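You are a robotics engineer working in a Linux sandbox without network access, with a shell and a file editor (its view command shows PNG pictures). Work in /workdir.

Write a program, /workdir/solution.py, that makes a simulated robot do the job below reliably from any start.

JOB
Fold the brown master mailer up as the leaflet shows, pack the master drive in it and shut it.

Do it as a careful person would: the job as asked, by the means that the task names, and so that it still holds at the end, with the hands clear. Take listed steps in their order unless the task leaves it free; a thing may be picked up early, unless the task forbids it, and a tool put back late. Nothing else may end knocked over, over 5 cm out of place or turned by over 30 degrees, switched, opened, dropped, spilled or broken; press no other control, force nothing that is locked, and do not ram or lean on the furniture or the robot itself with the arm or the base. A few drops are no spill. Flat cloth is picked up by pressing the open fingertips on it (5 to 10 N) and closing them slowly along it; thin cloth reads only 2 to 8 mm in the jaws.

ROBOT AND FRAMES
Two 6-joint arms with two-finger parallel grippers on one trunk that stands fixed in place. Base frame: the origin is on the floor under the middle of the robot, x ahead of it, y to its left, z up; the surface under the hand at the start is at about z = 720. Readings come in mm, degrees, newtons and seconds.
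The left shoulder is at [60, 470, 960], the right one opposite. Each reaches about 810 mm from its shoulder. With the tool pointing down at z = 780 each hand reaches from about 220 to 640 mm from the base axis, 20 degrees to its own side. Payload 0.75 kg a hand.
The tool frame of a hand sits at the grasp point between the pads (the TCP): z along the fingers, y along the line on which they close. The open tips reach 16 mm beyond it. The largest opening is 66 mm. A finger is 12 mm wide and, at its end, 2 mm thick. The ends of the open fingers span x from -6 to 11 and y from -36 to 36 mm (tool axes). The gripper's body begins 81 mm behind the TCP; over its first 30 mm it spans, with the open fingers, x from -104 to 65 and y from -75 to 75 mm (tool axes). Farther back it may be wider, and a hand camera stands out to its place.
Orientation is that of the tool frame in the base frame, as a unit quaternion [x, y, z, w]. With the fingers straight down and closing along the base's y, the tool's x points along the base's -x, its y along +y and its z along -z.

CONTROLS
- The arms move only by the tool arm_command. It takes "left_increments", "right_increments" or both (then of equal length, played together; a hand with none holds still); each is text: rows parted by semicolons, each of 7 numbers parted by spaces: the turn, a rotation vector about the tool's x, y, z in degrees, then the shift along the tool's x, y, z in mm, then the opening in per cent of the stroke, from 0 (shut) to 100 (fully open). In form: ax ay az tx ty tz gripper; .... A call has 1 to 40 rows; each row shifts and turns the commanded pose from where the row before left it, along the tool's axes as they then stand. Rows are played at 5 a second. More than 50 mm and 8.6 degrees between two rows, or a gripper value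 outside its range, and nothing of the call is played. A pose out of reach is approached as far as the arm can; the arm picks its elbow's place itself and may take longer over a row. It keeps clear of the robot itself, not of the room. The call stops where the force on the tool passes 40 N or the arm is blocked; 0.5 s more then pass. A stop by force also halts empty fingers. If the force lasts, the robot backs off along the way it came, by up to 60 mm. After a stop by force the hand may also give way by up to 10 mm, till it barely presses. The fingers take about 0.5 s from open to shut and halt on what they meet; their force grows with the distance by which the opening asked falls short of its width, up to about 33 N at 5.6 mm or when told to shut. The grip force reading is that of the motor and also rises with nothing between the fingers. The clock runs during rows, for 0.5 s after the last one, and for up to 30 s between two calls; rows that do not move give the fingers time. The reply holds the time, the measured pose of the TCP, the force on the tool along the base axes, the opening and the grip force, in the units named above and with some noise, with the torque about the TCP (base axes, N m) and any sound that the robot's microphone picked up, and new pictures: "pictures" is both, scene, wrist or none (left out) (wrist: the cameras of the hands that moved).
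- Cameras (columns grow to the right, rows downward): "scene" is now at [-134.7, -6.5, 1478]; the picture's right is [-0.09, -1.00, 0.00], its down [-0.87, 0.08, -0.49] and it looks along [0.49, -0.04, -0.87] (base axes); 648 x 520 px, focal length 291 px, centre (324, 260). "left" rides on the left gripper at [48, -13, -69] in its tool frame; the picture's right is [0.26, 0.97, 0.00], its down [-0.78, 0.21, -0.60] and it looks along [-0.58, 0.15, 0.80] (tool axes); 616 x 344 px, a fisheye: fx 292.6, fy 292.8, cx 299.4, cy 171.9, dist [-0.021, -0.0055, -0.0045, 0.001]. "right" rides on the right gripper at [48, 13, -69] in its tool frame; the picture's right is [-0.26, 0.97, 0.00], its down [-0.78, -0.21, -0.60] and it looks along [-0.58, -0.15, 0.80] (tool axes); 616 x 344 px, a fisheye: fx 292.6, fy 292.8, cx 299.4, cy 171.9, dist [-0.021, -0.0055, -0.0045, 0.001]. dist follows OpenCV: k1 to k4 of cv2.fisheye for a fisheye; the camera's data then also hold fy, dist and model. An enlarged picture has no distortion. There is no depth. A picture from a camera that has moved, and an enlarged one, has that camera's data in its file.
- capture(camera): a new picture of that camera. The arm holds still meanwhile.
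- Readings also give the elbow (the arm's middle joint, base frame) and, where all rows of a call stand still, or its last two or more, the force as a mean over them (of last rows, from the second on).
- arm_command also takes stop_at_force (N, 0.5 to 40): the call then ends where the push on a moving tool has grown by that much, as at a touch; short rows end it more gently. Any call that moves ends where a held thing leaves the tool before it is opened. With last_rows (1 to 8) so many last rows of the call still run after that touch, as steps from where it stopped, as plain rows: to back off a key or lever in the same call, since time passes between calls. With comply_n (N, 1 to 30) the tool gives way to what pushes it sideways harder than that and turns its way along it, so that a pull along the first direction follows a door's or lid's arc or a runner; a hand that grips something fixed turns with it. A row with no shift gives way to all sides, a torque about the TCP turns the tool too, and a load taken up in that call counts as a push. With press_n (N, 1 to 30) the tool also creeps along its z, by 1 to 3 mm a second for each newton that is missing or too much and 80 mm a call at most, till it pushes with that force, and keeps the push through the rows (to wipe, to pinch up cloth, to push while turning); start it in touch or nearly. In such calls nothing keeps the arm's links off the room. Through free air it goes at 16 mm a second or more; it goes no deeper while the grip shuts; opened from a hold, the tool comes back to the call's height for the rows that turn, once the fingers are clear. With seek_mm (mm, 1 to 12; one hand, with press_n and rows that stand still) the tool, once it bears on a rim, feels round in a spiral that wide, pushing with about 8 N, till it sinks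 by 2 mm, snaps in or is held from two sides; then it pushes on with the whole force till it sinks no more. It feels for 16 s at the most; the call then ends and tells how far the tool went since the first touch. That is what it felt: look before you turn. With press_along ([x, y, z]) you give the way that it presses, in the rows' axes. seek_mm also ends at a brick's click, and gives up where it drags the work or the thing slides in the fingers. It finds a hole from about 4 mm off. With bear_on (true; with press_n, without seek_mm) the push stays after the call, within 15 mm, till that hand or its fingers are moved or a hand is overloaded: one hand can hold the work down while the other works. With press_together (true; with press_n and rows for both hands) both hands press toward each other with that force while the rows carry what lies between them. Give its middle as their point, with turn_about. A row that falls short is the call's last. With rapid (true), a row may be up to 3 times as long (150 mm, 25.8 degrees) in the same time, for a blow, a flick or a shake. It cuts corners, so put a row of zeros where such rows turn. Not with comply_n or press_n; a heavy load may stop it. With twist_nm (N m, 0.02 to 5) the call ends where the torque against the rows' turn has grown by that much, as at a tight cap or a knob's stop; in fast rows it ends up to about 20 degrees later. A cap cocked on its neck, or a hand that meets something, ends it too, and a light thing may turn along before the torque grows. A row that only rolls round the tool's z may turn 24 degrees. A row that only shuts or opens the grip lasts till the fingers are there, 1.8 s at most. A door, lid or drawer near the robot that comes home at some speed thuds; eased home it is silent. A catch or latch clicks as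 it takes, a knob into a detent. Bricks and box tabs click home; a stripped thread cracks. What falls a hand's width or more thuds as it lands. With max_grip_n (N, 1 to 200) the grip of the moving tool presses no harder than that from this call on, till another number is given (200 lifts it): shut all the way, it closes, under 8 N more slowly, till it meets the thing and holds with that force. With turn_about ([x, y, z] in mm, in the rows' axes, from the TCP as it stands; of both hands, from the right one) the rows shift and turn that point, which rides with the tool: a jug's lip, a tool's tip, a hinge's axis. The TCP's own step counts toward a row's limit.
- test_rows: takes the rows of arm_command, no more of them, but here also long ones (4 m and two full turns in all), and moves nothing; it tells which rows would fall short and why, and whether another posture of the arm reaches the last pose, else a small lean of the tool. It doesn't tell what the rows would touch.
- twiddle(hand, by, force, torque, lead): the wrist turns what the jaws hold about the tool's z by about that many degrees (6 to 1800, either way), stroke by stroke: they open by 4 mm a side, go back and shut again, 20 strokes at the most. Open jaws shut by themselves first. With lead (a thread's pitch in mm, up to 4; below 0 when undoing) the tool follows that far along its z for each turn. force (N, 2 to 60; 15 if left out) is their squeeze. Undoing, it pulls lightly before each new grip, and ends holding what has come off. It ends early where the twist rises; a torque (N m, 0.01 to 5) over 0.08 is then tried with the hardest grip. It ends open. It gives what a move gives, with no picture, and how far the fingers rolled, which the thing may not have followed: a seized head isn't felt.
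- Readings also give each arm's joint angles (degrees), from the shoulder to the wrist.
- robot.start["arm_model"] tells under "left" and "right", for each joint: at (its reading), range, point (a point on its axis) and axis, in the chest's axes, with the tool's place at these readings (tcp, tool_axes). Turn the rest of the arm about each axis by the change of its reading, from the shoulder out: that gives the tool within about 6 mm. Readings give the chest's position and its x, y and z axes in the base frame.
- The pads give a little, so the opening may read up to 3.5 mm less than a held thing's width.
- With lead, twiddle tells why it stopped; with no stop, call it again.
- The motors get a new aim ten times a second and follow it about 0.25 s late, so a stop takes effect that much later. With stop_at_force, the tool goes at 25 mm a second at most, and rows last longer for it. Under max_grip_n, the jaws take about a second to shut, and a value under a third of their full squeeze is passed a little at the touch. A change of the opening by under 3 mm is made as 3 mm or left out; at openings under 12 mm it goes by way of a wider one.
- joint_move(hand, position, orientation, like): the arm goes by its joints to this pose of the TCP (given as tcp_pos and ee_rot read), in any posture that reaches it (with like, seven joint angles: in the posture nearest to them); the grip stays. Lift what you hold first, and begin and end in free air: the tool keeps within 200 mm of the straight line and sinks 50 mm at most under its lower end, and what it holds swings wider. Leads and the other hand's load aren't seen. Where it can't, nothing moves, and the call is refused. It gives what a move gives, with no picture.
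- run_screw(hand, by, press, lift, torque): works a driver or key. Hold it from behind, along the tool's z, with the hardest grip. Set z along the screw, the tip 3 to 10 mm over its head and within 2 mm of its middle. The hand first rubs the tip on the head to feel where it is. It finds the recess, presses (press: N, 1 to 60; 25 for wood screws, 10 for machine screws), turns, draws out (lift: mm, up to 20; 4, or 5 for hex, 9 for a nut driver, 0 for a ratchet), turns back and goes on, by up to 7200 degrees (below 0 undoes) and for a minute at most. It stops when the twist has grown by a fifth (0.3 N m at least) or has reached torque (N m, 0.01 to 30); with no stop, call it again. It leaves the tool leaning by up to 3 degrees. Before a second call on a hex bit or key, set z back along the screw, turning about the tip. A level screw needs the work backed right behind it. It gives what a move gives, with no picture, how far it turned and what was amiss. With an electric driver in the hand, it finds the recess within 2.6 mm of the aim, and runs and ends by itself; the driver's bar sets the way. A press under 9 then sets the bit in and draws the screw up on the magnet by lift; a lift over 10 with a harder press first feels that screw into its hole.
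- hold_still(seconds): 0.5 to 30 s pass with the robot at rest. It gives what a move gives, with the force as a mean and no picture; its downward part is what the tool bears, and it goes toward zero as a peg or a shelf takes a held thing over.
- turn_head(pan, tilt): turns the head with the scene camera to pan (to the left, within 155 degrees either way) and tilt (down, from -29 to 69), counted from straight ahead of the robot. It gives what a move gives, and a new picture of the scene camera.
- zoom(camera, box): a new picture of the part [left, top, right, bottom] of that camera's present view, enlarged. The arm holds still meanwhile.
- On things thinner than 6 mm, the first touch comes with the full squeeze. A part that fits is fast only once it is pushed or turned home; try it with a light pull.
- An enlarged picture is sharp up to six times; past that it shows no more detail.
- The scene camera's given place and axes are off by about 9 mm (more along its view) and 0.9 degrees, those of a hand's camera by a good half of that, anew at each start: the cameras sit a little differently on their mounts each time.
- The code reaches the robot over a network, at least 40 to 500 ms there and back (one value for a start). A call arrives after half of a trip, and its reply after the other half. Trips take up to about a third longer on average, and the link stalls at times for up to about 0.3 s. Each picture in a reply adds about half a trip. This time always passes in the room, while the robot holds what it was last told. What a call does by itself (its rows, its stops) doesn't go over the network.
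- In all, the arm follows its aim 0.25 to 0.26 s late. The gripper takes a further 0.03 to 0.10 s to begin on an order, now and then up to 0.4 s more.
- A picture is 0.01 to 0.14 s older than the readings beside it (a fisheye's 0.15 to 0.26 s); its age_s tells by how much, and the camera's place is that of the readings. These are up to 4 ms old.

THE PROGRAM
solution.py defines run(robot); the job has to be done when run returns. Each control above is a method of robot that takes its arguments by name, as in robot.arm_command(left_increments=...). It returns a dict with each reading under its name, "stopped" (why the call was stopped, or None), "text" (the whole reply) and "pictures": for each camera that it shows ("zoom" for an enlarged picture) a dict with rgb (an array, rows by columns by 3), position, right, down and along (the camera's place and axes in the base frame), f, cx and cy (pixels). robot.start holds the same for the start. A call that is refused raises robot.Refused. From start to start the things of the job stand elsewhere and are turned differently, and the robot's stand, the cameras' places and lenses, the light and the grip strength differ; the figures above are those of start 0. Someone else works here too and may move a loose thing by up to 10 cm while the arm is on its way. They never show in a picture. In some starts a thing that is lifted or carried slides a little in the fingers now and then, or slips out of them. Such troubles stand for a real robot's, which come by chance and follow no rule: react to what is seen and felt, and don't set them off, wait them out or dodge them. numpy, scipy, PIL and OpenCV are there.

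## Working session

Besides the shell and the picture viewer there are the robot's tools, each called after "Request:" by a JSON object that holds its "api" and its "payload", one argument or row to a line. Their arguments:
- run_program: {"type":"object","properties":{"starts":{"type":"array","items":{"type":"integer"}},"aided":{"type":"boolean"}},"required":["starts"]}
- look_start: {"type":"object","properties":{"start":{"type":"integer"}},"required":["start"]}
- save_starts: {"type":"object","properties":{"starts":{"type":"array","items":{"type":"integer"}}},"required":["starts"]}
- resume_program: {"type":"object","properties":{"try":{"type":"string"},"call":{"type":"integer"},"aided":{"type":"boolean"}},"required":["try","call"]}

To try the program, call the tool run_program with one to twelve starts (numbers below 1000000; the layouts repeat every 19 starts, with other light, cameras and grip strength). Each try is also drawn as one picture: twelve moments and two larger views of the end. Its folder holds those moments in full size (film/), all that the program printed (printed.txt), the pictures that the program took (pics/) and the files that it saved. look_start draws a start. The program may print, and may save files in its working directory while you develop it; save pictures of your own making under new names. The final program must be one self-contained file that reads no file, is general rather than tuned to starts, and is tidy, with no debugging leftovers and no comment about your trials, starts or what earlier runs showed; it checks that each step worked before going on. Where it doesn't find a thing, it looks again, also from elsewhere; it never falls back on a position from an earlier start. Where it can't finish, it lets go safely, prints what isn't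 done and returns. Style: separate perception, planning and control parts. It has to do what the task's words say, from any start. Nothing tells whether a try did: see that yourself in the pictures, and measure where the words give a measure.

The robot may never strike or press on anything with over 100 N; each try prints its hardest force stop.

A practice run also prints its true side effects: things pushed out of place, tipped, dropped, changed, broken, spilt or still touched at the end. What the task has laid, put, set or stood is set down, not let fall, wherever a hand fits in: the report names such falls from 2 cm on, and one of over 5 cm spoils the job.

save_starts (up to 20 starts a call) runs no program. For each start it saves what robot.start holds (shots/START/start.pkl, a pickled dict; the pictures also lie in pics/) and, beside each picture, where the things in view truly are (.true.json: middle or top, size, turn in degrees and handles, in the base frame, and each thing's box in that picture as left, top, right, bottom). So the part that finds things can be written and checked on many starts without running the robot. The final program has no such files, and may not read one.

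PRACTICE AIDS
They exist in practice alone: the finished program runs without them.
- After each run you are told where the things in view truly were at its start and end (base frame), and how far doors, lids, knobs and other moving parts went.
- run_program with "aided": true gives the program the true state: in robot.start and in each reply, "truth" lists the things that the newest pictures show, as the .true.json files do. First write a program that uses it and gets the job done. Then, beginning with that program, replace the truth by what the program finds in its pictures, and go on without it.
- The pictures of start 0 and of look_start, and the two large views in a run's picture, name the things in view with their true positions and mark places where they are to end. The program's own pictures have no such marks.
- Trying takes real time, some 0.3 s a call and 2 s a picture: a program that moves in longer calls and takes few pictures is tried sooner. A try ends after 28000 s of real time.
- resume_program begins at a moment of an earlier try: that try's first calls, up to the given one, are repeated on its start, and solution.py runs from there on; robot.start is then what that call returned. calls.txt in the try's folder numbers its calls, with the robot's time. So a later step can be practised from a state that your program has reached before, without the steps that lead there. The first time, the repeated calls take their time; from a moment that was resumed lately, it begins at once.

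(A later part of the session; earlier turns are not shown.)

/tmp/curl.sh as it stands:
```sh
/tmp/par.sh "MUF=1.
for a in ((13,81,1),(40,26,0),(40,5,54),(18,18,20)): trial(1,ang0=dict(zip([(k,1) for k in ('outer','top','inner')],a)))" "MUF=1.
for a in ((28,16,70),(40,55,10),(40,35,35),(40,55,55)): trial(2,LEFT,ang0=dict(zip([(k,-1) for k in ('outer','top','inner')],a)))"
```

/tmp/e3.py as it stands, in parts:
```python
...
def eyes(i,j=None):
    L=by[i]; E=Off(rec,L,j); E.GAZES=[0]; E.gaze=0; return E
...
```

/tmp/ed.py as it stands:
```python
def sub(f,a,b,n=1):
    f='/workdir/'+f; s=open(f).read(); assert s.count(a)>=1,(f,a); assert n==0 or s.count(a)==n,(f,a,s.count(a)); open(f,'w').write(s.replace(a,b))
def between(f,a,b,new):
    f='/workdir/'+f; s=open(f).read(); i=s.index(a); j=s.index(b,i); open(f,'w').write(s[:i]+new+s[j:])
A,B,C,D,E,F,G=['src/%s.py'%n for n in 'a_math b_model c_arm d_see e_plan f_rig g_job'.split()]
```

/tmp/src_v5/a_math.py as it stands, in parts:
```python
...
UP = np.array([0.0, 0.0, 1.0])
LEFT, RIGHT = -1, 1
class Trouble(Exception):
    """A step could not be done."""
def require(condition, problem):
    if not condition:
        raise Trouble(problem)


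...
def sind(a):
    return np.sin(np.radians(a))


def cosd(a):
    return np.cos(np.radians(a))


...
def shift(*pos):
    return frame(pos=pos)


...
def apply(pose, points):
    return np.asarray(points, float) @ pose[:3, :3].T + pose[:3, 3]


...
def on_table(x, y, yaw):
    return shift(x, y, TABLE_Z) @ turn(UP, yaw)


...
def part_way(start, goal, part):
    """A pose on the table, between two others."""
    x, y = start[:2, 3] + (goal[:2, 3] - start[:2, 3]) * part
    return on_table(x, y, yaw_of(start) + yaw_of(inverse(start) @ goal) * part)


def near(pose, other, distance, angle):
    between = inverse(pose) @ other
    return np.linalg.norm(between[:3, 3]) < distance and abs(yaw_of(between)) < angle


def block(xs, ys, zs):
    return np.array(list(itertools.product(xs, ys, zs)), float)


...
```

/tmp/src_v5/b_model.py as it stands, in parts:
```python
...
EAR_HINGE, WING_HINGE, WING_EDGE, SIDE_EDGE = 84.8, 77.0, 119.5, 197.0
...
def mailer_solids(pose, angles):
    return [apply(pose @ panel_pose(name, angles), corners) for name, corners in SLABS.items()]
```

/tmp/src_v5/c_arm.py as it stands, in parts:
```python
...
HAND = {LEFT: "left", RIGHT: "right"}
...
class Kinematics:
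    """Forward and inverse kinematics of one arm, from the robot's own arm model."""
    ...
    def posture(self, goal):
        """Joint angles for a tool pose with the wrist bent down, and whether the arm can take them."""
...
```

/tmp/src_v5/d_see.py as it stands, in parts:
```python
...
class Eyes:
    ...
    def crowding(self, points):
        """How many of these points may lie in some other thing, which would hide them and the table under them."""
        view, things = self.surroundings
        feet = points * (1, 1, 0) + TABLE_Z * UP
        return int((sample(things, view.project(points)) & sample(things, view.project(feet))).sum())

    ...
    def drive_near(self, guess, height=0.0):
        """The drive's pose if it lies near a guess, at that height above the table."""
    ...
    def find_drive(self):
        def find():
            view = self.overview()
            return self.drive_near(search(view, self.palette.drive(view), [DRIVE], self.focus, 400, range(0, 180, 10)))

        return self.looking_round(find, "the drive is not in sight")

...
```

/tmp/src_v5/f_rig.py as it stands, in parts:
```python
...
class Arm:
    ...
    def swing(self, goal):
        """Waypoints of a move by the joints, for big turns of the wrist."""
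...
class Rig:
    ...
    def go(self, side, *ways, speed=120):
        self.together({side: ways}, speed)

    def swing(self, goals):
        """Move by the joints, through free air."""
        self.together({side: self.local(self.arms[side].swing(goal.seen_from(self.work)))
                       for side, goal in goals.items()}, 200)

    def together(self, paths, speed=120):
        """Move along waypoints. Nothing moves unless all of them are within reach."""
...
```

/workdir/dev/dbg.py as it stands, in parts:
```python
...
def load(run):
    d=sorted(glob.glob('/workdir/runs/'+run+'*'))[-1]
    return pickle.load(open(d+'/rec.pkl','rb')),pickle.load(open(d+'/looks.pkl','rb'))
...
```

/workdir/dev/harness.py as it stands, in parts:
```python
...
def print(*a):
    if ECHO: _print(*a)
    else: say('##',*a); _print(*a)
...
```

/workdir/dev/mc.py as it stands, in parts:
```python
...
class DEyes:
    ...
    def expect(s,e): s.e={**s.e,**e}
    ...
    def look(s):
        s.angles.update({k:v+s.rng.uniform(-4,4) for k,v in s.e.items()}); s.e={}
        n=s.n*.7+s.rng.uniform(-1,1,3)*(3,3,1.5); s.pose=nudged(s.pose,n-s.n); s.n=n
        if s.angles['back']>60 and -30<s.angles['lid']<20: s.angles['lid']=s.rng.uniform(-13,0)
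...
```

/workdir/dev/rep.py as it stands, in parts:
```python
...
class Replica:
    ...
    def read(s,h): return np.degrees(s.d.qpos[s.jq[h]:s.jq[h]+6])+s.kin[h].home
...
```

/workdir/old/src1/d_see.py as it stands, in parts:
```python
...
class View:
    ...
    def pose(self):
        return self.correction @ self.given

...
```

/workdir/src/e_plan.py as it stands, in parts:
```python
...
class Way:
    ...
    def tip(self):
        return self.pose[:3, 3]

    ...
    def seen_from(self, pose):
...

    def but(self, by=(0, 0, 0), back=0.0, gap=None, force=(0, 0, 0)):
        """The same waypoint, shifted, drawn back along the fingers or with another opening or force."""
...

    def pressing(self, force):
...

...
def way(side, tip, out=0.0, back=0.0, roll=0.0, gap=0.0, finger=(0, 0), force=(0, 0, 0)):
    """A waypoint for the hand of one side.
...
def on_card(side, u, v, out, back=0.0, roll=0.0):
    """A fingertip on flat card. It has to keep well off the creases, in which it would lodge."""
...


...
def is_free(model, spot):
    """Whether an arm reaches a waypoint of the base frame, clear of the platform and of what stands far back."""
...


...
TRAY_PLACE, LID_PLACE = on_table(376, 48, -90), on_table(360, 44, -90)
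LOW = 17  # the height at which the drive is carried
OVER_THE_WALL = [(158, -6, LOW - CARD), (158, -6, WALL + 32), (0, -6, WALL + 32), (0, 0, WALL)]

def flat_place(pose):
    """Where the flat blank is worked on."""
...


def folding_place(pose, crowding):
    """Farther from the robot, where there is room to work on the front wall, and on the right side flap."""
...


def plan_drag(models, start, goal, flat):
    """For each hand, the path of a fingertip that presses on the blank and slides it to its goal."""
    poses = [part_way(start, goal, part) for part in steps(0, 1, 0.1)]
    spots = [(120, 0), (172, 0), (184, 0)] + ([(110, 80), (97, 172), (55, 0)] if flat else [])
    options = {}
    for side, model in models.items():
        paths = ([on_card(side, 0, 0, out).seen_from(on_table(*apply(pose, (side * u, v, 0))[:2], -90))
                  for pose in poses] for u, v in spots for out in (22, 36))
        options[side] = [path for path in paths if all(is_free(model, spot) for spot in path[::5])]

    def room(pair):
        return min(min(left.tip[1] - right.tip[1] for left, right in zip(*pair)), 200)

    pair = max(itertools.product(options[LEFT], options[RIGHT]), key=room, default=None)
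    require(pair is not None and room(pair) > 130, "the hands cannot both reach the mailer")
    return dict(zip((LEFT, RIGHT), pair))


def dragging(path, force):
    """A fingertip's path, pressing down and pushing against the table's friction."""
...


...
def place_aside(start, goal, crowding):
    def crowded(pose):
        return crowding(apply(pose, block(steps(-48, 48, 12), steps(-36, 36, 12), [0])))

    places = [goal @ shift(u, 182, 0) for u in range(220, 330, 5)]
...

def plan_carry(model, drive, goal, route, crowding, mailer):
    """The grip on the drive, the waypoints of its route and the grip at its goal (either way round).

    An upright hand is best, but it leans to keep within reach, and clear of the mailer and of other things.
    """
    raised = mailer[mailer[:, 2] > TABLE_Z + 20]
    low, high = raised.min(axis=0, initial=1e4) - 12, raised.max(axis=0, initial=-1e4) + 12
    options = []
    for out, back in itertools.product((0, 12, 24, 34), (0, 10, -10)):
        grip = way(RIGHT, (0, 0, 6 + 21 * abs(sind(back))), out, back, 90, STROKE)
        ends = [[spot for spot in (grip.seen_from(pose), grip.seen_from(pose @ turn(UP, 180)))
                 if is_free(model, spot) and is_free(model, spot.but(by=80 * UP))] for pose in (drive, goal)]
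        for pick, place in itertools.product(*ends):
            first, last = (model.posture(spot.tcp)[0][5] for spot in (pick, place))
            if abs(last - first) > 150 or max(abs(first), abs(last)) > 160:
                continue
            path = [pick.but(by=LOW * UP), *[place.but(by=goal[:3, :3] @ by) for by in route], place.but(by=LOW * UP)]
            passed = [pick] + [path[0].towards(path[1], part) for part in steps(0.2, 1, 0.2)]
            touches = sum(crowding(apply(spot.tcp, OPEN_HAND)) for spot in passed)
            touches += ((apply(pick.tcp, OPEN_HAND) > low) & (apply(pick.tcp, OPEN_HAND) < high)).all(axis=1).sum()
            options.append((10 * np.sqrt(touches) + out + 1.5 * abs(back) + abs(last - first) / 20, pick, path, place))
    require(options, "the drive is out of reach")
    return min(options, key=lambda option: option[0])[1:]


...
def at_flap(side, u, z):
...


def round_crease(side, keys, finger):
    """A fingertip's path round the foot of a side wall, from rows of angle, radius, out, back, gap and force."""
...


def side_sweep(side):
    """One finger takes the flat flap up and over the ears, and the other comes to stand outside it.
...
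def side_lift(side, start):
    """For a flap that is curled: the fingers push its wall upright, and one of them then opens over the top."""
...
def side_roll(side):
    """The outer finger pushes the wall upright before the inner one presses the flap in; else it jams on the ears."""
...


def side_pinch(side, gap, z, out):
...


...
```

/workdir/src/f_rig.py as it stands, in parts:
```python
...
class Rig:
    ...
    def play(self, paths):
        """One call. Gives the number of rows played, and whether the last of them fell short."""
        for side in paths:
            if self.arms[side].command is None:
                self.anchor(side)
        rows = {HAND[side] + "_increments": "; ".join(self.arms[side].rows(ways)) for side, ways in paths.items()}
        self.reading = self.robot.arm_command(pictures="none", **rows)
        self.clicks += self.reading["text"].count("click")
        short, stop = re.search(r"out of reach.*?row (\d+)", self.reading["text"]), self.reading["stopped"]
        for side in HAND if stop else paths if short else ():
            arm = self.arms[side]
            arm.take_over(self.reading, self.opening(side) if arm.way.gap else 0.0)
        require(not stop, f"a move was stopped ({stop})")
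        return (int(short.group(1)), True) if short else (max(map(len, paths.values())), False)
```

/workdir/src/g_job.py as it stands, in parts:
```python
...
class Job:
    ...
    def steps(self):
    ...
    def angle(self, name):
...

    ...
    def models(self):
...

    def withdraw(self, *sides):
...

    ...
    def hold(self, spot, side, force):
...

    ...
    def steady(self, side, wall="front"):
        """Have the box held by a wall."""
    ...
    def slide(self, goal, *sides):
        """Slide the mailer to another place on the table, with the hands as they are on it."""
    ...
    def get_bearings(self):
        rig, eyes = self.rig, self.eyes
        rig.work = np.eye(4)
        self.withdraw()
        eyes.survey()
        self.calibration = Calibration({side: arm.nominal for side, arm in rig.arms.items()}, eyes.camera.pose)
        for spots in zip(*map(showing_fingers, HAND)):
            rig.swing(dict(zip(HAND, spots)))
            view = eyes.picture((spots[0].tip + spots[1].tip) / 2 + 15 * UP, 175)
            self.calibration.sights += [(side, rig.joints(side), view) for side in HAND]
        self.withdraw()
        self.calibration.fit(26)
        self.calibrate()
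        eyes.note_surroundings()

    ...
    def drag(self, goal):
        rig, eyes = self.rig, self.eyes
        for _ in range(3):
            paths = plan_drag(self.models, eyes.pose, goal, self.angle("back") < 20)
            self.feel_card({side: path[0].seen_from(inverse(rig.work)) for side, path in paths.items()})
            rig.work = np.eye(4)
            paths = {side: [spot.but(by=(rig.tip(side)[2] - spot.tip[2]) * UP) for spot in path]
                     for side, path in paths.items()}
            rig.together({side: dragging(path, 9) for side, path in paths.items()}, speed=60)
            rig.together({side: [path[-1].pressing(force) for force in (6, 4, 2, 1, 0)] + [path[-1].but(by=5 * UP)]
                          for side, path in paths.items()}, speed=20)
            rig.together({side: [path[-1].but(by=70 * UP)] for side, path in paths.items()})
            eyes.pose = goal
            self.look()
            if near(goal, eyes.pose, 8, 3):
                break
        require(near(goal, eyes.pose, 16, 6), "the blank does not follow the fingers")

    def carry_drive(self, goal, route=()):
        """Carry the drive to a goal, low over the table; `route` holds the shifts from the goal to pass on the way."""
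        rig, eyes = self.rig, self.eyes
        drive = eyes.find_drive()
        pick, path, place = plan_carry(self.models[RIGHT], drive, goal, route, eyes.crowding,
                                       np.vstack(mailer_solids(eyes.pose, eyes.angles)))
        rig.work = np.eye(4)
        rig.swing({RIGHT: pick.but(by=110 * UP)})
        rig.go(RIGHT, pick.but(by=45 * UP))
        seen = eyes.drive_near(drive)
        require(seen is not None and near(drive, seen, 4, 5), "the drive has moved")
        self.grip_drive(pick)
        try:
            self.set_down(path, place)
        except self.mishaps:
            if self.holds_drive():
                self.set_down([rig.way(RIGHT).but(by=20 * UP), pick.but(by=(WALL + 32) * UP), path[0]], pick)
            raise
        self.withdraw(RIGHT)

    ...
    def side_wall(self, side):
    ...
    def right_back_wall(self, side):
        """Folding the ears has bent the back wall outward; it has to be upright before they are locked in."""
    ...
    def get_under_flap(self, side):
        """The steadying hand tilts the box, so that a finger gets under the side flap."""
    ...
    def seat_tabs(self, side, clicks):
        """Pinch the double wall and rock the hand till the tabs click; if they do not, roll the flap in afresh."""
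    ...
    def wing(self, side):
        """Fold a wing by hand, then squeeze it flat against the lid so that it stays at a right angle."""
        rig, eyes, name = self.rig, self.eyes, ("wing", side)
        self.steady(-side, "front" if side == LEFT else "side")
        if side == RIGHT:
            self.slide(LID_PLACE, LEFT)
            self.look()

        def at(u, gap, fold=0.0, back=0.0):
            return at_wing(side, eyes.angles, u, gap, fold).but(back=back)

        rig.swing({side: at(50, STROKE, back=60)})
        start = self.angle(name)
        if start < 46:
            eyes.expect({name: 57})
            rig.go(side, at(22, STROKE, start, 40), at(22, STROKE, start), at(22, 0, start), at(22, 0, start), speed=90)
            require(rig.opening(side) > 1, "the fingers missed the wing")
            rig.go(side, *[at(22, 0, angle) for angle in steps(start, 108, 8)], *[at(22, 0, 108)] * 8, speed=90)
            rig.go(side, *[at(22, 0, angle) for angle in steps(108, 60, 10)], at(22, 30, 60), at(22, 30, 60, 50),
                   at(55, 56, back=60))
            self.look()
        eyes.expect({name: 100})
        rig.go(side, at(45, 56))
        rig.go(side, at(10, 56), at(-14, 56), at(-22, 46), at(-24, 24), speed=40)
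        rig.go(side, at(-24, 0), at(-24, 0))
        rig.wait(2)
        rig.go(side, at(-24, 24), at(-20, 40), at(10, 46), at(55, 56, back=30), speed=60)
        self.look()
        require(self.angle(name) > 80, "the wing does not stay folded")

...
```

```bash
cd /workdir; python3 - <<'E'
exec(open('/tmp/ed.py').read())
between(E,"def side_lift(","    return rise + [",'''def side_lift(side):
    """For a flap that is curled: the fingers push its wall upright, and one of them then opens over the top."""
    rise = round_crease(side, [(8, 68, 40, 0, 0, 0), (14, 42, 40, 0, 0, 0), (65, 42, 48, 0, 0, 1),
                               (82, 42, 52, 0, 0, 2)], 1)
''')
between(G,"    def side_wall(self","    def right_back_wall(",'''    def side_wall(self, side):
        rig, outer = self.rig, ("outer", side)
        if side not in self.locked:
            self.steady(-side)
            if self.angle("back") < 80:
                self.right_back_wall(side)
            clicks = rig.clicks
            if self.angle(outer) < 75:
                self.raise_side(side)
            else:
                rig.go(side, side_pinch(side, 56, 100, 15), side_pinch(side, 56, 46, 15), speed=60)
            rig.go(side, *side_roll(side), speed=28)
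            if side == RIGHT:
                self.slide(TRAY_PLACE, LEFT, RIGHT)
            self.seat_tabs(side, clicks)
            self.look()
        require(side in self.locked, "the tabs have not clicked into their slots")
        require(self.angle(outer) > 70, "the side wall does not stay up")

    def raise_side(self, side):
        rig, creases = self.rig, [(name, side) for name in ("outer", "top", "inner")]
        if side == RIGHT and self.place is TRAY_PLACE:
            self.slide(folding_place(self.place, self.eyes.crowding), LEFT)
            self.look()
        self.eyes.expect(dict.fromkeys(creases, 90))
        rig.go(side, at_flap(side, SIDE_EDGE + 12, 70), at_flap(side, SIDE_EDGE + 12, 9))
        if sum(map(self.angle, creases)) < 55:
            self.get_under_flap(side)
            rig.go(side, *side_sweep(side), speed=28)
        else:
            rig.go(side, *side_lift(side), speed=28)

''')
E
cat dev/mc.py | head -40; cat > /tmp/cov.py <<'E'
import pickle,sys
for f in 'a_math b_model c_arm d_see e_plan'.split(): exec(open('/workdir/src/%s.py'%f).read())
st=pickle.load(open('/workdir/shots/12/start.pkl','rb')); M=Kinematics(st['arm_model']['right'],np.array([0,0,960.]))
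far=np.array([[0,0,0.]])
for name,goal,route in (('aside',on_table(492,-125,-90),()),('box',LID_PLACE@shift(0,1,3),OVER_THE_WALL)):
    print(name)
    for y in (0,-80,-160,-240):
        row=''
        for x in (215,235,260,300,480,510,530,550,570,600):
            row+=' %d:'%x
            for yaw in (0,45,75,90,120):
                try: plan_carry(M,on_table(x,y,yaw),goal,route,lambda p:0,far); row+='o'
                except Trouble: row+='.'
        print('%4d'%y,row,flush=True)
E
timeout 550 python3 /tmp/cov.py
```

```text
# kinematic dry run of the whole job with margins
exec(open('/workdir/dev/dbg.py').read())
import json,collections
st=pickle.load(open('/workdir/shots/12/start.pkl','rb'))
M=collections.defaultdict(list)
C=collections.defaultdict(list); NOW={}
SL=json.load(open('/workdir/dev/sleeves.json'))
import functools
@functools.lru_cache(None)
def _hp(g): return np.unique(np.vstack([filled(p) for p in hand_solids(g)]).round(),axis=0)
def HP(g): return _hp(round(g/11)*11)
def clear(P):
    x,y=SL[NOW['n']]; P=P-(0,0,720)
    def cyl(cx,cy,r,h): d=np.stack([np.hypot(P[:,0]-cx,P[:,1]-cy)-r,P[:,2]-h],1); return np.where((d<0).all(1),d.max(1),np.linalg.norm(np.maximum(d,0),axis=1))
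    mic=np.min([cyl(x,y,23,107),cyl(x-92,y-3,22,50),cyl(x-172,y-5,27,67),cyl(x-55,y-135,60,15),cyl(x-55,y-135,22,152)],axis=0)
    lf=np.where((P[:,1]<y+72)|(P[:,1]>y+305),((x+160+P[:,2]*.73)-P[:,0])*.8,99)
    dr=np.array([99.])
    if NOW['drive'] is not None: d=np.abs(apply(inverse(NOW['drive']),P+(0,0,720))-(0,0,10))-(48,27,11); dr=np.where((d<0).all(1),d.max(1),np.linalg.norm(np.maximum(d,0),axis=1))
    return mic,lf,dr
class Bot:
    start=st; Refused=KeyError
def caller():
    f=sys._getframe(2)
    while f.f_code.co_name in ('go','swing','together','play','hold','unhold','<lambda>','slide'): f=f.f_back
    return '%s:%d'%(f.f_code.co_name,f.f_lineno)
def plat(pose,gap):
    best=99
    for S in hand_solids(gap):
        P=apply(pose,S); P=np.vstack([P,*[(P[:,None]*t+P[None]*(1-t)).reshape(-1,3) for t in (.25,.5)]])
        d=np.stack([P[:,0]-178,P[:,2]-833],1); best=min(best,np.where((d<0).all(1),d.max(1),np.linalg.norm(np.maximum(d,0),axis=1)).min())
    return best
class DRig(Rig):
    def play(s,paths):
        c=caller(); s.clicks+=1
        for side,ps in paths.items():
            arm=s.arms[side]
            if arm.command is None: arm.command=arm.nominal.chain(arm.q)[0]
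            for g,q in ps:
                dq=np.abs(q-arm.q).max(); arm.rows([(g,q)]); lo,hi=arm.model.limits.T
                qa=arm.nominal.solve(arm.command,q)[0]
aside
   0  215:o.... 235:o...o 260:ooooo 300:ooooo 480:ooooo 510:oooo. 530:.ooo. 550:.oo.. 570:..... 600:.....
 -80  215:o.... 235:oo..o 260:ooooo 300:ooooo 480:ooooo 510:ooooo 530:ooooo 550:.oo.. 570:.o... 600:.....
-160  215:o.... 235:o...o 260:ooooo 300:ooooo 480:ooooo 510:ooooo 530:ooooo 550:.oooo 570:.o... 600:.....
-240  215:o.... 235:o...o 260:ooooo 300:ooooo 480:ooooo 510:ooooo 530:ooooo 550:.oooo 570:.o... 600:.....
box
   0  215:o.... 235:o...o 260:ooooo 300:ooooo 480:ooooo 510:oooo. 530:oooo. 550:.oo.. 570:..... 600:.....
 -80  215:o.... 235:oo..o 260:ooooo 300:ooooo 480:ooooo 510:ooooo 530:ooooo 550:ooo.. 570:oo... 600:.....
-160  215:o.... 235:o...o 260:o.ooo 300:ooooo 480:ooooo 510:ooooo 530:ooooo 550:oooo. 570:oo... 600:.....
-240  215:o.... 235:o...o 260:o.ooo 300:ooooo 480:ooooo 510:ooooo 530:ooooo 550:.ooo. 570:oo... 600:.....
```

```bash
cd /workdir; python3 - <<'E'
exec(open('/tmp/ed.py').read())
sub(E,'''def plan_carry(model,''','''def plan_nudge(model, drive, crowding):
    """The path of a fingertip on the drive's top, which slides it to where there is room to grip it."""
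    nearer = np.clip(drive[0, 3], 280, 505) - drive[0, 3]
    goal = min((shift(nearer, aside, 0) @ drive for aside in (0, 25, -25, 50, -50)),
               key=lambda pose: crowding(apply(pose, DRIVE_ROOM)))
    for back, out, roll in itertools.product((0, -20, 20, -35, 35), (0, 22), (0, 90)):
        path = [way(RIGHT, (0, 0, 21), out, back, roll).seen_from(on_table(*part_way(drive, goal, part)[:2, 3], -90))
                for part in steps(0, 1, 0.1)]
        if all(is_free(model, spot) for spot in path[::5]):
            return path
    raise Trouble("the drive is out of reach")


def plan_carry(model,''')
sub(E,'''    def crowded(pose):
        return crowding(apply(pose, block(steps(-48, 48, 12), steps(-36, 36, 12), [0])))
''','''    def crowded(pose):
        return crowding(apply(pose, DRIVE_ROOM))
''')
sub(E,"OVER_THE_WALL = ","DRIVE_ROOM = block(steps(-48, 48, 12), steps(-36, 36, 12), [0])\nOVER_THE_WALL = ")
between(G,"            rig.work = np.eye(4)\n            paths = {side: [spot.but(by=(rig.tip","            eyes.pose = goal\n            self.look()\n            if near(goal",'''            rig.work = np.eye(4)
            self.drag_along(paths)
''')
sub(G,'''    def carry_drive(self, goal, route=()):
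        """Carry the drive to a goal, low over the table; `route` holds the shifts from the goal to pass on the way."""
        rig, eyes = self.rig, self.eyes
        drive = eyes.find_drive()
''','''    def drag_along(self, paths):
        """Fingertips that press on a thing take it along their paths, ease off and rise."""
        rig = self.rig
        paths = {side: [spot.but(by=(rig.tip(side)[2] - spot.tip[2]) * UP) for spot in path]
                 for side, path in paths.items()}
        rig.together({side: dragging(path, 9) for side, path in paths.items()}, speed=60)
        rig.together({side: [path[-1].pressing(force) for force in (6, 4, 2, 1, 0)] + [path[-1].but(by=5 * UP)]
                      for side, path in paths.items()}, speed=20)
        rig.together({side: [path[-1].but(by=70 * UP)] for side, path in paths.items()})

    def nudge_drive(self, drive):
        rig = self.rig
        path = plan_nudge(self.models[RIGHT], drive, self.eyes.crowding)
        rig.swing({RIGHT: path[0].but(by=90 * UP)})
        self.check_drive(drive, 12)
        self.hold(path[0], RIGHT, 8)
        self.drag_along({RIGHT: path})
        self.withdraw(RIGHT)

    def check_drive(self, drive, within):
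        """Just before a touch: the drive has to be where it was."""
        seen = self.eyes.drive_near(drive)
        require(seen is not None and near(drive, seen, within, within + 1), "the drive has moved")

    def carry_drive(self, goal, route=()):
        """Carry the drive to a goal, low over the table; `route` holds the shifts from the goal to pass on the way."""
        rig, eyes = self.rig, self.eyes
        rig.work = np.eye(4)
        drive = eyes.find_drive()
        if not 250 < drive[0, 3] < 535:
            self.nudge_drive(drive)
            drive = eyes.find_drive()
''')
sub(G,'''        rig.work = np.eye(4)
        rig.swing({RIGHT: pick.but(by=110 * UP)})
        rig.go(RIGHT, pick.but(by=45 * UP))
        seen = eyes.drive_near(drive)
        require(seen is not None and near(drive, seen, 4, 5), "the drive has moved")
''','''        rig.swing({RIGHT: pick.but(by=110 * UP)})
        rig.go(RIGHT, pick.but(by=45 * UP))
        self.check_drive(drive, 4)
''')
E
cat > /tmp/cov2.py <<'E'
import pickle,sys,json
for f in 'a_math b_model c_arm d_see e_plan'.split(): exec(open('/workdir/src/%s.py'%f).read())
st=pickle.load(open('/workdir/shots/12/start.pkl','rb')); MS={s:Kinematics(st['arm_model'][h],np.array([0,0,960.])) for s,h in HAND.items()}; M=MS[RIGHT]
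for y in (0,-80,-160,-240):
    row=''
    for x in (205,220,245,540,570,590,605):
        try:
            p=plan_nudge(M,on_table(x,y,90),lambda p:0); z=p[0].pose[:3,2]; q=[M.posture(s.tcp)[0] for s in p[::5]]
            row+=' | %d b%.0f o%.0f r%.0f p%s'%(x,-np.degrees(np.arctan2(z[0],-z[2])),np.degrees(np.arctan2(z[1],-z[2])),abs(p[0].pose[1,0])*90,[int(a[4]) for a in q])
        except Trouble: row+=' | %d none'%x
    print(y,row,flush=True)
rng=np.random.default_rng(0)
for n in range(19):
    b=[x for x in json.load(open('/workdir/shots/%d/pics/000_scene.true.json'%n))['things'] if x['name']=='brown master mailer']
    if not b: continue
    b=b[0]; row=''
    for a in range(0,360,45):
        P=on_table(b['centre'][0]+95*cosd(a),b['centre'][1]+95*sind(a),b['yaw']); V=np.vstack(mailer_solids(P,{}))
        if V[:,0].min()<120 or V[:,0].max()>650: row+=' -'; continue
        try: plan_drag(MS,P,flat_place(P),True); row+=' o'
        except Trouble: row+=' X(%.0f %.0f)'%tuple(P[:2,3])
    print(n,b['centre'][:2],b['yaw'],row,flush=True)
E
timeout 550 python3 /tmp/cov2.py
```

```text
0  | 205 b20 o-0 r90 p[67, 71, 76] | 220 b20 o-0 r0 p[68, 72, 76] | 245 b20 o-0 r0 p[71, 73, 76] | 540 b-20 o22 r84 p[39, 35, 32] | 570 b-35 o22 r18 p[27, 23, 20] | 590 none | 605 none
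-80  | 205 b20 o-0 r90 p[57, 61, 65] | 220 b20 o-0 r0 p[58, 61, 65] | 245 b20 o-0 r0 p[61, 63, 65] | 540 b-20 o0 r90 p[53, 51, 48] | 570 b-35 o0 r0 p[41, 39, 37] | 590 b-35 o0 r90 p[43, 39, 37] | 605 none
-160  | 205 b20 o-0 r90 p[49, 53, 57] | 220 b20 o-0 r0 p[51, 54, 57] | 245 b20 o-0 r0 p[53, 55, 57] | 540 b-20 o0 r90 p[41, 39, 37] | 570 b-35 o0 r0 p[29, 28, 27] | 590 b-35 o0 r90 p[31, 28, 28] | 605 none
-240  | 205 b20 o-0 r90 p[44, 47, 52] | 220 b20 o-0 r0 p[45, 48, 52] | 245 b20 o-0 r0 p[48, 50, 52] | 540 b-20 o0 r90 p[32, 30, 28] | 570 b-35 o0 r0 p[20, 19, 20] | 590 b-35 o0 r90 p[21, 20, 20] | 605 none
0 [308.0, 22.0] -62.0  - o o - - - o o
1 [373.0, 126.0] -123.0  - - o o o o o -
2 [319.0, 124.0] -61.0  - o o - - - o o
3 [303.0, 135.0] -63.0  - o o - - - o o
4 [293.0, 35.0] -111.0  - o o - - - o o
5 [351.0, -3.0] -66.0  - - o o - o o -
6 [278.0, 118.0] -83.0  o o o - - - o o
7 [345.0, 90.0] -125.0  - - o o - o o -
8 [368.0, 140.0] -66.0  - - o o o o o -
9 [283.0, 114.0] -130.0  o o - - - - - o
10 [304.0, 232.0] -86.0  - o o o - o o o
11 [286.0, 143.0] -82.0  - o o - - - o o
12 [315.0, 104.0] -88.0  - o o o - o o o
13 [279.0, 140.0] -82.0  o o o - - - o o
14 [320.0, -19.0] -83.0  - - o o - o o -
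15 [290.0, 245.0] -53.0  X(385 245) X(357 312) X(290 340) - - - o o
16 [307.0, 159.0] -63.0  - X(374 226) o - - - o o
17 [249.0, 205.0] -124.0  o o - - - - - o
18 [339.0, 217.0] -109.0  - - o o - o o -
```

```bash
cd /workdir; grep -l "has moved" runs/*/printed.txt | xargs grep -H "has moved" | cut -c1-140; python3 - <<'E'
import pickle,glob,numpy as np
for d in sorted(glob.glob('/workdir/runs/0[2-4]*_start*')):
    try: L=pickle.load(open(d+'/rec.pkl','rb'))
    except Exception: continue
    last={}
    for i,(n,kw,r) in enumerate(L):
        for x in r.get('truth',[]):
            if x['name'] in('master drive','brown master mailer') or x['name'].startswith(('microphone','valve')):
                c=np.array(x['centre'][:2]); p=last.get(x['name'])
                if p is not None and np.linalg.norm(c-p[0])>25 and abs(x['centre'][2]-p[2])<2:
                    far=min(np.linalg.norm(np.array(r[h+'_tcp_pos'])-np.r_[c,730]) for h in('left','right')) if 'left_tcp_pos' in r else 0
                    if x['name']!='brown master mailer' and far>45 and (x['name']!='master drive' or np.linalg.norm(c-p[0])<110) or (x['name']=='brown master mailer' and i<19): print(d[-14:],i,x['name'],p[0],p[1],'->',c,x['yaw'],'hand %.0f'%far)
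                last[x['name']]=(c,x['yaw'],x['centre'][2])
E
```

```text
runs/039_start24/printed.txt:laying the blank out: the drive has moved
runs/039_start24/printed.txt:laying the blank out: the drive has moved
runs/039_start24/printed.txt:laying the blank out: the drive has moved
runs/039_start34/printed.txt:laying the blank out: the drive has moved
runs/039_start34/printed.txt:laying the blank out: the drive has moved
runs/039_start34/printed.txt:laying the blank out: the drive has moved
runs/040_start20/printed.txt:packing the drive: the drive has moved
runs/042_start59/printed.txt:laying the blank out: the drive has moved
runs/045_start106/printed.txt:laying the blank out: the drive has moved
runs/045_start87/printed.txt:packing the drive: the drive has moved
ns/040_start20 219 master drive [ 489. -151.] 89.0 -> [ 489. -179.] 89.0 hand 64
ns/040_start20 221 master drive [ 489. -211.] 89.0 -> [ 488. -242.] 89.0 hand 106
ns/042_start59 36 master drive [ 325. -236.] 24.0 -> [ 365. -227.] 24.0 hand 81
s/045_start101 11 master drive [467. -90.] 107.0 -> [550. -88.] 106.0 hand 229
s/045_start110 191 microphone sleeve [ 401. -245.] -91.0 -> [ 424. -226.] -90.0 hand 97
ns/045_start87 238 master drive [ 427. -138.] -94.0 -> [ 401. -141.] -93.0 hand 112
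```

```bash
cd /workdir; python3 - <<'E'
exec(open('/tmp/ed.py').read())
sub(E,"([(110, 80), (97, 172), (55, 0)] if flat else [])","([(110, 80), (97, 172), (55, 0), (112, -80)] if flat else [])")
between(E,"    for back, out, roll in itertools.product((0, -20","        if all(is_free(model, spot) for spot in path[::5]):\n            return path",'''    spots = [part_way(drive, goal, part)[:2, 3] + (np.clip(nearer / 6, -12, 12), 0) for part in steps(0, 1, 0.1)]
    for back, out, roll in itertools.product((0, -20, 20, -35, 35, -45), (0, 22), (0, 90)):
        path = [way(RIGHT, (0, 0, 21), out, back, roll).seen_from(on_table(*spot, -90)) for spot in spots]
''')
sub(F,'''        require(not stop, f"a move was stopped ({stop})")''','''        if stop:
            raise (Slip if "left the tool" in stop else Trouble)(f"a move was stopped ({stop})")''')
sub(G,'''        rig.go(side, at(-24, 0), at(-24, 0))
''','''        try:
            rig.go(side, at(-24, 0), at(-24, 0))
        except Slip:  # a wing that gives way in the jaws can read as a thing that slips out
            rig.go(side, at(-24, 0), at(-24, 0))
''')
E
grep -n "class Trouble" -B3 -A10 src/a_math.py; timeout 550 python3 /tmp/cov2.py
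```

```text
21-LEFT, RIGHT = -1, 1
22-
23-
24:class Trouble(Exception):
25-    """A step could not be done."""
26-
27-
28-def require(condition, problem):
29-    if not condition:
30-        raise Trouble(problem)
31-
32-
33-def steps(first, last, size):
34-    return np.linspace(first, last, max(1, int(np.ceil(abs(last - first) / size))) + 1)
0  | 205 b20 o-0 r0 p[68, 72, 78] | 220 b20 o-0 r0 p[69, 73, 77] | 245 b-0 o0 r0 p[56, 57, 58] | 540 b-20 o22 r11 p[37, 34, 31] | 570 b-35 o22 r18 p[25, 22, 20] | 590 b-35 o22 r85 p[28, 23, 20] | 605 none
-80  | 205 b20 o-0 r0 p[58, 62, 66] | 220 b20 o-0 r0 p[59, 62, 66] | 245 b-0 o0 r0 p[45, 46, 47] | 540 b-20 o0 r0 p[52, 50, 48] | 570 b-20 o0 r90 p[57, 51, 47] | 590 b-35 o0 r0 p[42, 38, 37] | 605 b-35 o0 r90 p[44, 39, 37]
-160  | 205 b20 o-0 r0 p[50, 54, 58] | 220 b20 o-0 r0 p[52, 55, 58] | 245 b-0 o0 r0 p[35, 37, 38] | 540 b-20 o0 r0 p[40, 38, 36] | 570 b-20 o0 r90 p[43, 39, 36] | 590 b-35 o0 r0 p[30, 28, 27] | 605 b-35 o0 r90 p[31, 28, 28]
-240  | 205 b20 o-0 r0 p[45, 49, 53] | 220 b20 o-0 r0 p[46, 49, 53] | 245 b-0 o0 r0 p[28, 29, 30] | 540 b-20 o0 r0 p[31, 29, 28] | 570 b-20 o0 r90 p[34, 30, 27] | 590 b-35 o0 r0 p[20, 19, 20] | 605 b-35 o0 r90 p[21, 20, 20]
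0 [308.0, 22.0] -62.0  - o o - - - o o
1 [373.0, 126.0] -123.0  - - o o o o o -
2 [319.0, 124.0] -61.0  - o o - - - o o
3 [303.0, 135.0] -63.0  - o o - - - o o
4 [293.0, 35.0] -111.0  - o o - - - o o
5 [351.0, -3.0] -66.0  - - o o - o o -
6 [278.0, 118.0] -83.0  o o o - - - o o
7 [345.0, 90.0] -125.0  - - o o - o o -
8 [368.0, 140.0] -66.0  - - o o o o o -
9 [283.0, 114.0] -130.0  o o - - - - - o
10 [304.0, 232.0] -86.0  - o o o - o o o
11 [286.0, 143.0] -82.0  - o o - - - o o
12 [315.0, 104.0] -88.0  - o o o - o o o
13 [279.0, 140.0] -82.0  o o o - - - o o
14 [320.0, -19.0] -83.0  - - o o - o o -
15 [290.0, 245.0] -53.0  X(385 245) X(357 312) X(290 340) - - - o o
16 [307.0, 159.0] -63.0  - X(374 226) o - - - o o
17 [249.0, 205.0] -124.0  o o - - - - - o
18 [339.0, 217.0] -109.0  - - o o - o o -
```

```bash
cd /workdir; python3 - <<'E'
exec(open('/tmp/ed.py').read())
sub(A,'''    """A step could not be done."""
''','''    """A step could not be done."""


class Slip(Trouble):
    """A move was stopped because a held thing left the fingers."""
''')
E
cat > /tmp/cov3.py <<'E'
import pickle,sys,json
for f in 'a_math b_model c_arm d_see e_plan'.split(): exec(open('/workdir/src/%s.py'%f).read())
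st=pickle.load(open('/workdir/shots/12/start.pkl','rb')); MS={s:Kinematics(st['arm_model'][h],np.array([0,0,960.])) for s,h in HAND.items()}
for P in (on_table(385,245,-53),on_table(357,312,-53),on_table(290,340,-53),on_table(374,226,-63)):
    G=flat_place(P); poses=[part_way(P,G,p) for p in (0,.5,1)]
    for side,M in MS.items():
        print(P[:2,3],HAND[side],{(u,v,out):''.join('o' if is_free(M,on_card(side,0,0,out).seen_from(on_table(*apply(p,(side*u,v,0))[:2],-90))) else '.' for p in poses) for u,v in [(120,0),(184,0),(97,172),(55,0),(112,-80),(55,-80)] for out in (22,36,48)})
E
python3 /tmp/cov3.py
```

```text
[385. 245.] left {(120, 0, 22): 'ooo', (120, 0, 36): 'ooo', (120, 0, 48): 'ooo', (184, 0, 22): 'ooo', (184, 0, 36): 'ooo', (184, 0, 48): 'ooo', (97, 172, 22): 'ooo', (97, 172, 36): 'ooo', (97, 172, 48): 'ooo', (55, 0, 22): 'ooo', (55, 0, 36): 'ooo', (55, 0, 48): 'ooo', (112, -80, 22): 'o..', (112, -80, 36): 'o..', (112, -80, 48): 'o..', (55, -80, 22): 'oo.', (55, -80, 36): 'oo.', (55, -80, 48): 'oo.'}
[385. 245.] right {(120, 0, 22): '.oo', (120, 0, 36): '.oo', (120, 0, 48): '.oo', (184, 0, 22): '.oo', (184, 0, 36): '.oo', (184, 0, 48): '.oo', (97, 172, 22): '...', (97, 172, 36): '..o', (97, 172, 48): '..o', (55, 0, 22): '..o', (55, 0, 36): '.oo', (55, 0, 48): '.oo', (112, -80, 22): '.o.', (112, -80, 36): 'oo.', (112, -80, 48): 'oo.', (55, -80, 22): '.o.', (55, -80, 36): '.o.', (55, -80, 48): 'oo.'}
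[357. 312.] left {(120, 0, 22): 'ooo', (120, 0, 36): 'ooo', (120, 0, 48): 'ooo', (184, 0, 22): '.oo', (184, 0, 36): '.oo', (184, 0, 48): '.oo', (97, 172, 22): 'ooo', (97, 172, 36): 'ooo', (97, 172, 48): 'ooo', (55, 0, 22): 'ooo', (55, 0, 36): 'ooo', (55, 0, 48): 'ooo', (112, -80, 22): '...', (112, -80, 36): '...', (112, -80, 48): '...', (55, -80, 22): 'o..', (55, -80, 36): 'o..', (55, -80, 48): 'o..'}
[357. 312.] right {(120, 0, 22): '.oo', (120, 0, 36): '.oo', (120, 0, 48): '.oo', (184, 0, 22): '.oo', (184, 0, 36): '.oo', (184, 0, 48): '.oo', (97, 172, 22): '...', (97, 172, 36): '..o', (97, 172, 48): '..o', (55, 0, 22): '..o', (55, 0, 36): '..o', (55, 0, 48): '.oo', (112, -80, 22): '.o.', (112, -80, 36): '.o.', (112, -80, 48): '.o.', (55, -80, 22): '.o.', (55, -80, 36): '.o.', (55, -80, 48): '.o.'}
[290. 340.] left {(120, 0, 22): '.oo', (120, 0, 36): '.oo', (120, 0, 48): '.oo', (184, 0, 22): '..o', (184, 0, 36): '..o', (184, 0, 48): '..o', (97, 172, 22): 'ooo', (97, 172, 36): 'ooo', (97, 172, 48): 'ooo', (55, 0, 22): 'ooo', (55, 0, 36): 'ooo', (55, 0, 48): 'ooo', (112, -80, 22): '...', (112, -80, 36): '...', (112, -80, 48): '...', (55, -80, 22): '...', (55, -80, 36): '...', (55, -80, 48): '...'}
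[290. 340.] right {(120, 0, 22): '.oo', (120, 0, 36): '.oo', (120, 0, 48): '.oo', (184, 0, 22): '.oo', (184, 0, 36): '.oo', (184, 0, 48): '.oo', (97, 172, 22): '...', (97, 172, 36): '..o', (97, 172, 48): '..o', (55, 0, 22): '..o', (55, 0, 36): '..o', (55, 0, 48): '.oo', (112, -80, 22): '.o.', (112, -80, 36): '.o.', (112, -80, 48): '.o.', (55, -80, 22): '...', (55, -80, 36): '...', (55, -80, 48): '...'}
[374. 226.] left {(120, 0, 22): 'ooo', (120, 0, 36): 'ooo', (120, 0, 48): 'ooo', (184, 0, 22): 'ooo', (184, 0, 36): 'ooo', (184, 0, 48): 'ooo', (97, 172, 22): 'ooo', (97, 172, 36): 'ooo', (97, 172, 48): 'ooo', (55, 0, 22): 'ooo', (55, 0, 36): 'ooo', (55, 0, 48): 'ooo', (112, -80, 22): 'o..', (112, -80, 36): 'o..', (112, -80, 48): 'o..', (55, -80, 22): 'oo.', (55, -80, 36): 'oo.', (55, -80, 48): 'oo.'}
[374. 226.] right {(120, 0, 22): '.oo', (120, 0, 36): '.oo', (120, 0, 48): '.oo', (184, 0, 22): '.oo', (184, 0, 36): '.oo', (184, 0, 48): 'ooo', (97, 172, 22): '...', (97, 172, 36): '..o', (97, 172, 48): '..o', (55, 0, 22): '..o', (55, 0, 36): '.oo', (55, 0, 48): '.oo', (112, -80, 22): 'oo.', (112, -80, 36): 'oo.', (112, -80, 48): 'oo.', (55, -80, 22): '.o.', (55, -80, 36): 'oo.', (55, -80, 48): 'oo.'}
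```

```bash
cd /workdir; python3 - <<'E'
exec(open('/tmp/ed.py').read())
between(E,"def plan_drag(","def dragging(",'''def plan_drag(models, start, goal, flat):
    """For each hand, the path of a fingertip that presses on the blank and slides it to its goal.

    Where they cannot both reach it, one hand alone takes it nearer by its middle.
    """
    poses = [part_way(start, goal, part) for part in steps(0, 1, 0.1)]
    spots = [(120, 0), (172, 0), (184, 0)] + ([(110, 80), (97, 172), (55, 0)] if flat else [])

    def options(side, spots):
        paths = ([on_card(side, 0, 0, out).seen_from(on_table(*apply(pose, (side * u, v, 0))[:2], -90))
                  for pose in poses] for u, v in spots for out in (22, 36))
        return [path for path in paths if all(is_free(models[side], spot) for spot in path[::5])]

    def room(pair):
        return min(min(left.tip[1] - right.tip[1] for left, right in zip(*pair)), 200)

    pair = max(itertools.product(options(LEFT, spots), options(RIGHT, spots)), key=room, default=None)
    if pair is not None and room(pair) > 130:
        return dict(zip((LEFT, RIGHT), pair))
    alone = [{side: path} for side in HAND for path in options(side, [(0, 82 if flat else 0)])]
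    require(alone, "the mailer is out of reach")
    return alone[0]


''')
E
timeout 550 python3 /tmp/cov2.py | tail -4; bash /tmp/curl.sh; grep -n "def drag" -A16 src/g_job.py | head -24; dev/mk.sh
```

```text
15 [290.0, 245.0] -53.0  o o o - - - o o
16 [307.0, 159.0] -63.0  - o o - - - o o
17 [249.0, 205.0] -124.0  o o - - - - - o
18 [339.0, 217.0] -109.0  - - o o - o o -
-- MUF=1.
1 ok B87 110: [28. 81.  1.] 150: [69. 81.  1.] 180: [81. 96.  4.] 200: [86. 92. 23.] ears max [90. 92.] peak 26
1 ok B87 110: [83. 27.  0.] 150: [91. 51.  8.] 180: [91. 79. 10.] 200: [90. 97. 13.] ears max [90. 92.] peak 20
1 ok B87 110: [51.  5. 54.] 150: [89.  7. 55.] 180: [90. 13. 77.] 200: [91. 19. 92.] ears max [90. 92.] peak 12
1 ok B87 110: [73. 18. 20.] 150: [90. 30. 30.] 180: [90. 47. 43.] 200: [91. 65. 45.] ears max [90. 92.] peak 14
-- MUF=1.
2 ok B89 110: [28. 16. 70.] 150: [63. 17. 70.] 180: [82. 20. 78.] 200: [86. 25. 90.] ears max [90. 90.] peak 9
2 ok B89 110: [45. 55. 10.] 150: [86. 55. 10.] 180: [84. 78. 18.] 200: [89. 90. 22.] ears max [90. 90.] peak 10
2 ok B89 110: [40. 35. 35.] 150: [80. 35. 35.] 180: [83. 49. 48.] 200: [88. 58. 54.] ears max [90. 90.] peak 14
2 ok B89 110: [40. 55. 55.] 150: [40. 55. 55.] 180: [70. 55. 55.] 200: [83. 59. 59.] ears max [90. 90.] peak 14
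206:    def drag(self, goal):
207-        rig, eyes = self.rig, self.eyes
208-        for _ in range(3):
209-            paths = plan_drag(self.models, eyes.pose, goal, self.angle("back") < 20)
210-            self.feel_card({side: path[0].seen_from(inverse(rig.work)) for side, path in paths.items()})
211-            rig.work = np.eye(4)
212-            self.drag_along(paths)
213-            eyes.pose = goal
214-            self.look()
215-            if near(goal, eyes.pose, 8, 3):
216-                break
217-        require(near(goal, eyes.pose, 16, 6), "the blank does not follow the fingers")
218-
219:    def drag_along(self, paths):
220-        """Fingertips that press on a thing take it along their paths, ease off and rise."""
221-        rig = self.rig
222-        paths = {side: [spot.but(by=(rig.tip(side)[2] - spot.tip[2]) * UP) for spot in path]
223-                 for side, path in paths.items()}
224-        rig.together({side: dragging(path, 9) for side, path in paths.items()}, speed=60)
225-        rig.together({side: [path[-1].pressing(force) for force in (6, 4, 2, 1, 0)] + [path[-1].but(by=5 * UP)]
226-                      for side, path in paths.items()}, speed=20)
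227-        rig.together({side: [path[-1].but(by=70 * UP)] for side, path in paths.items()})
228-
229-    def nudge_drive(self, drive):
```

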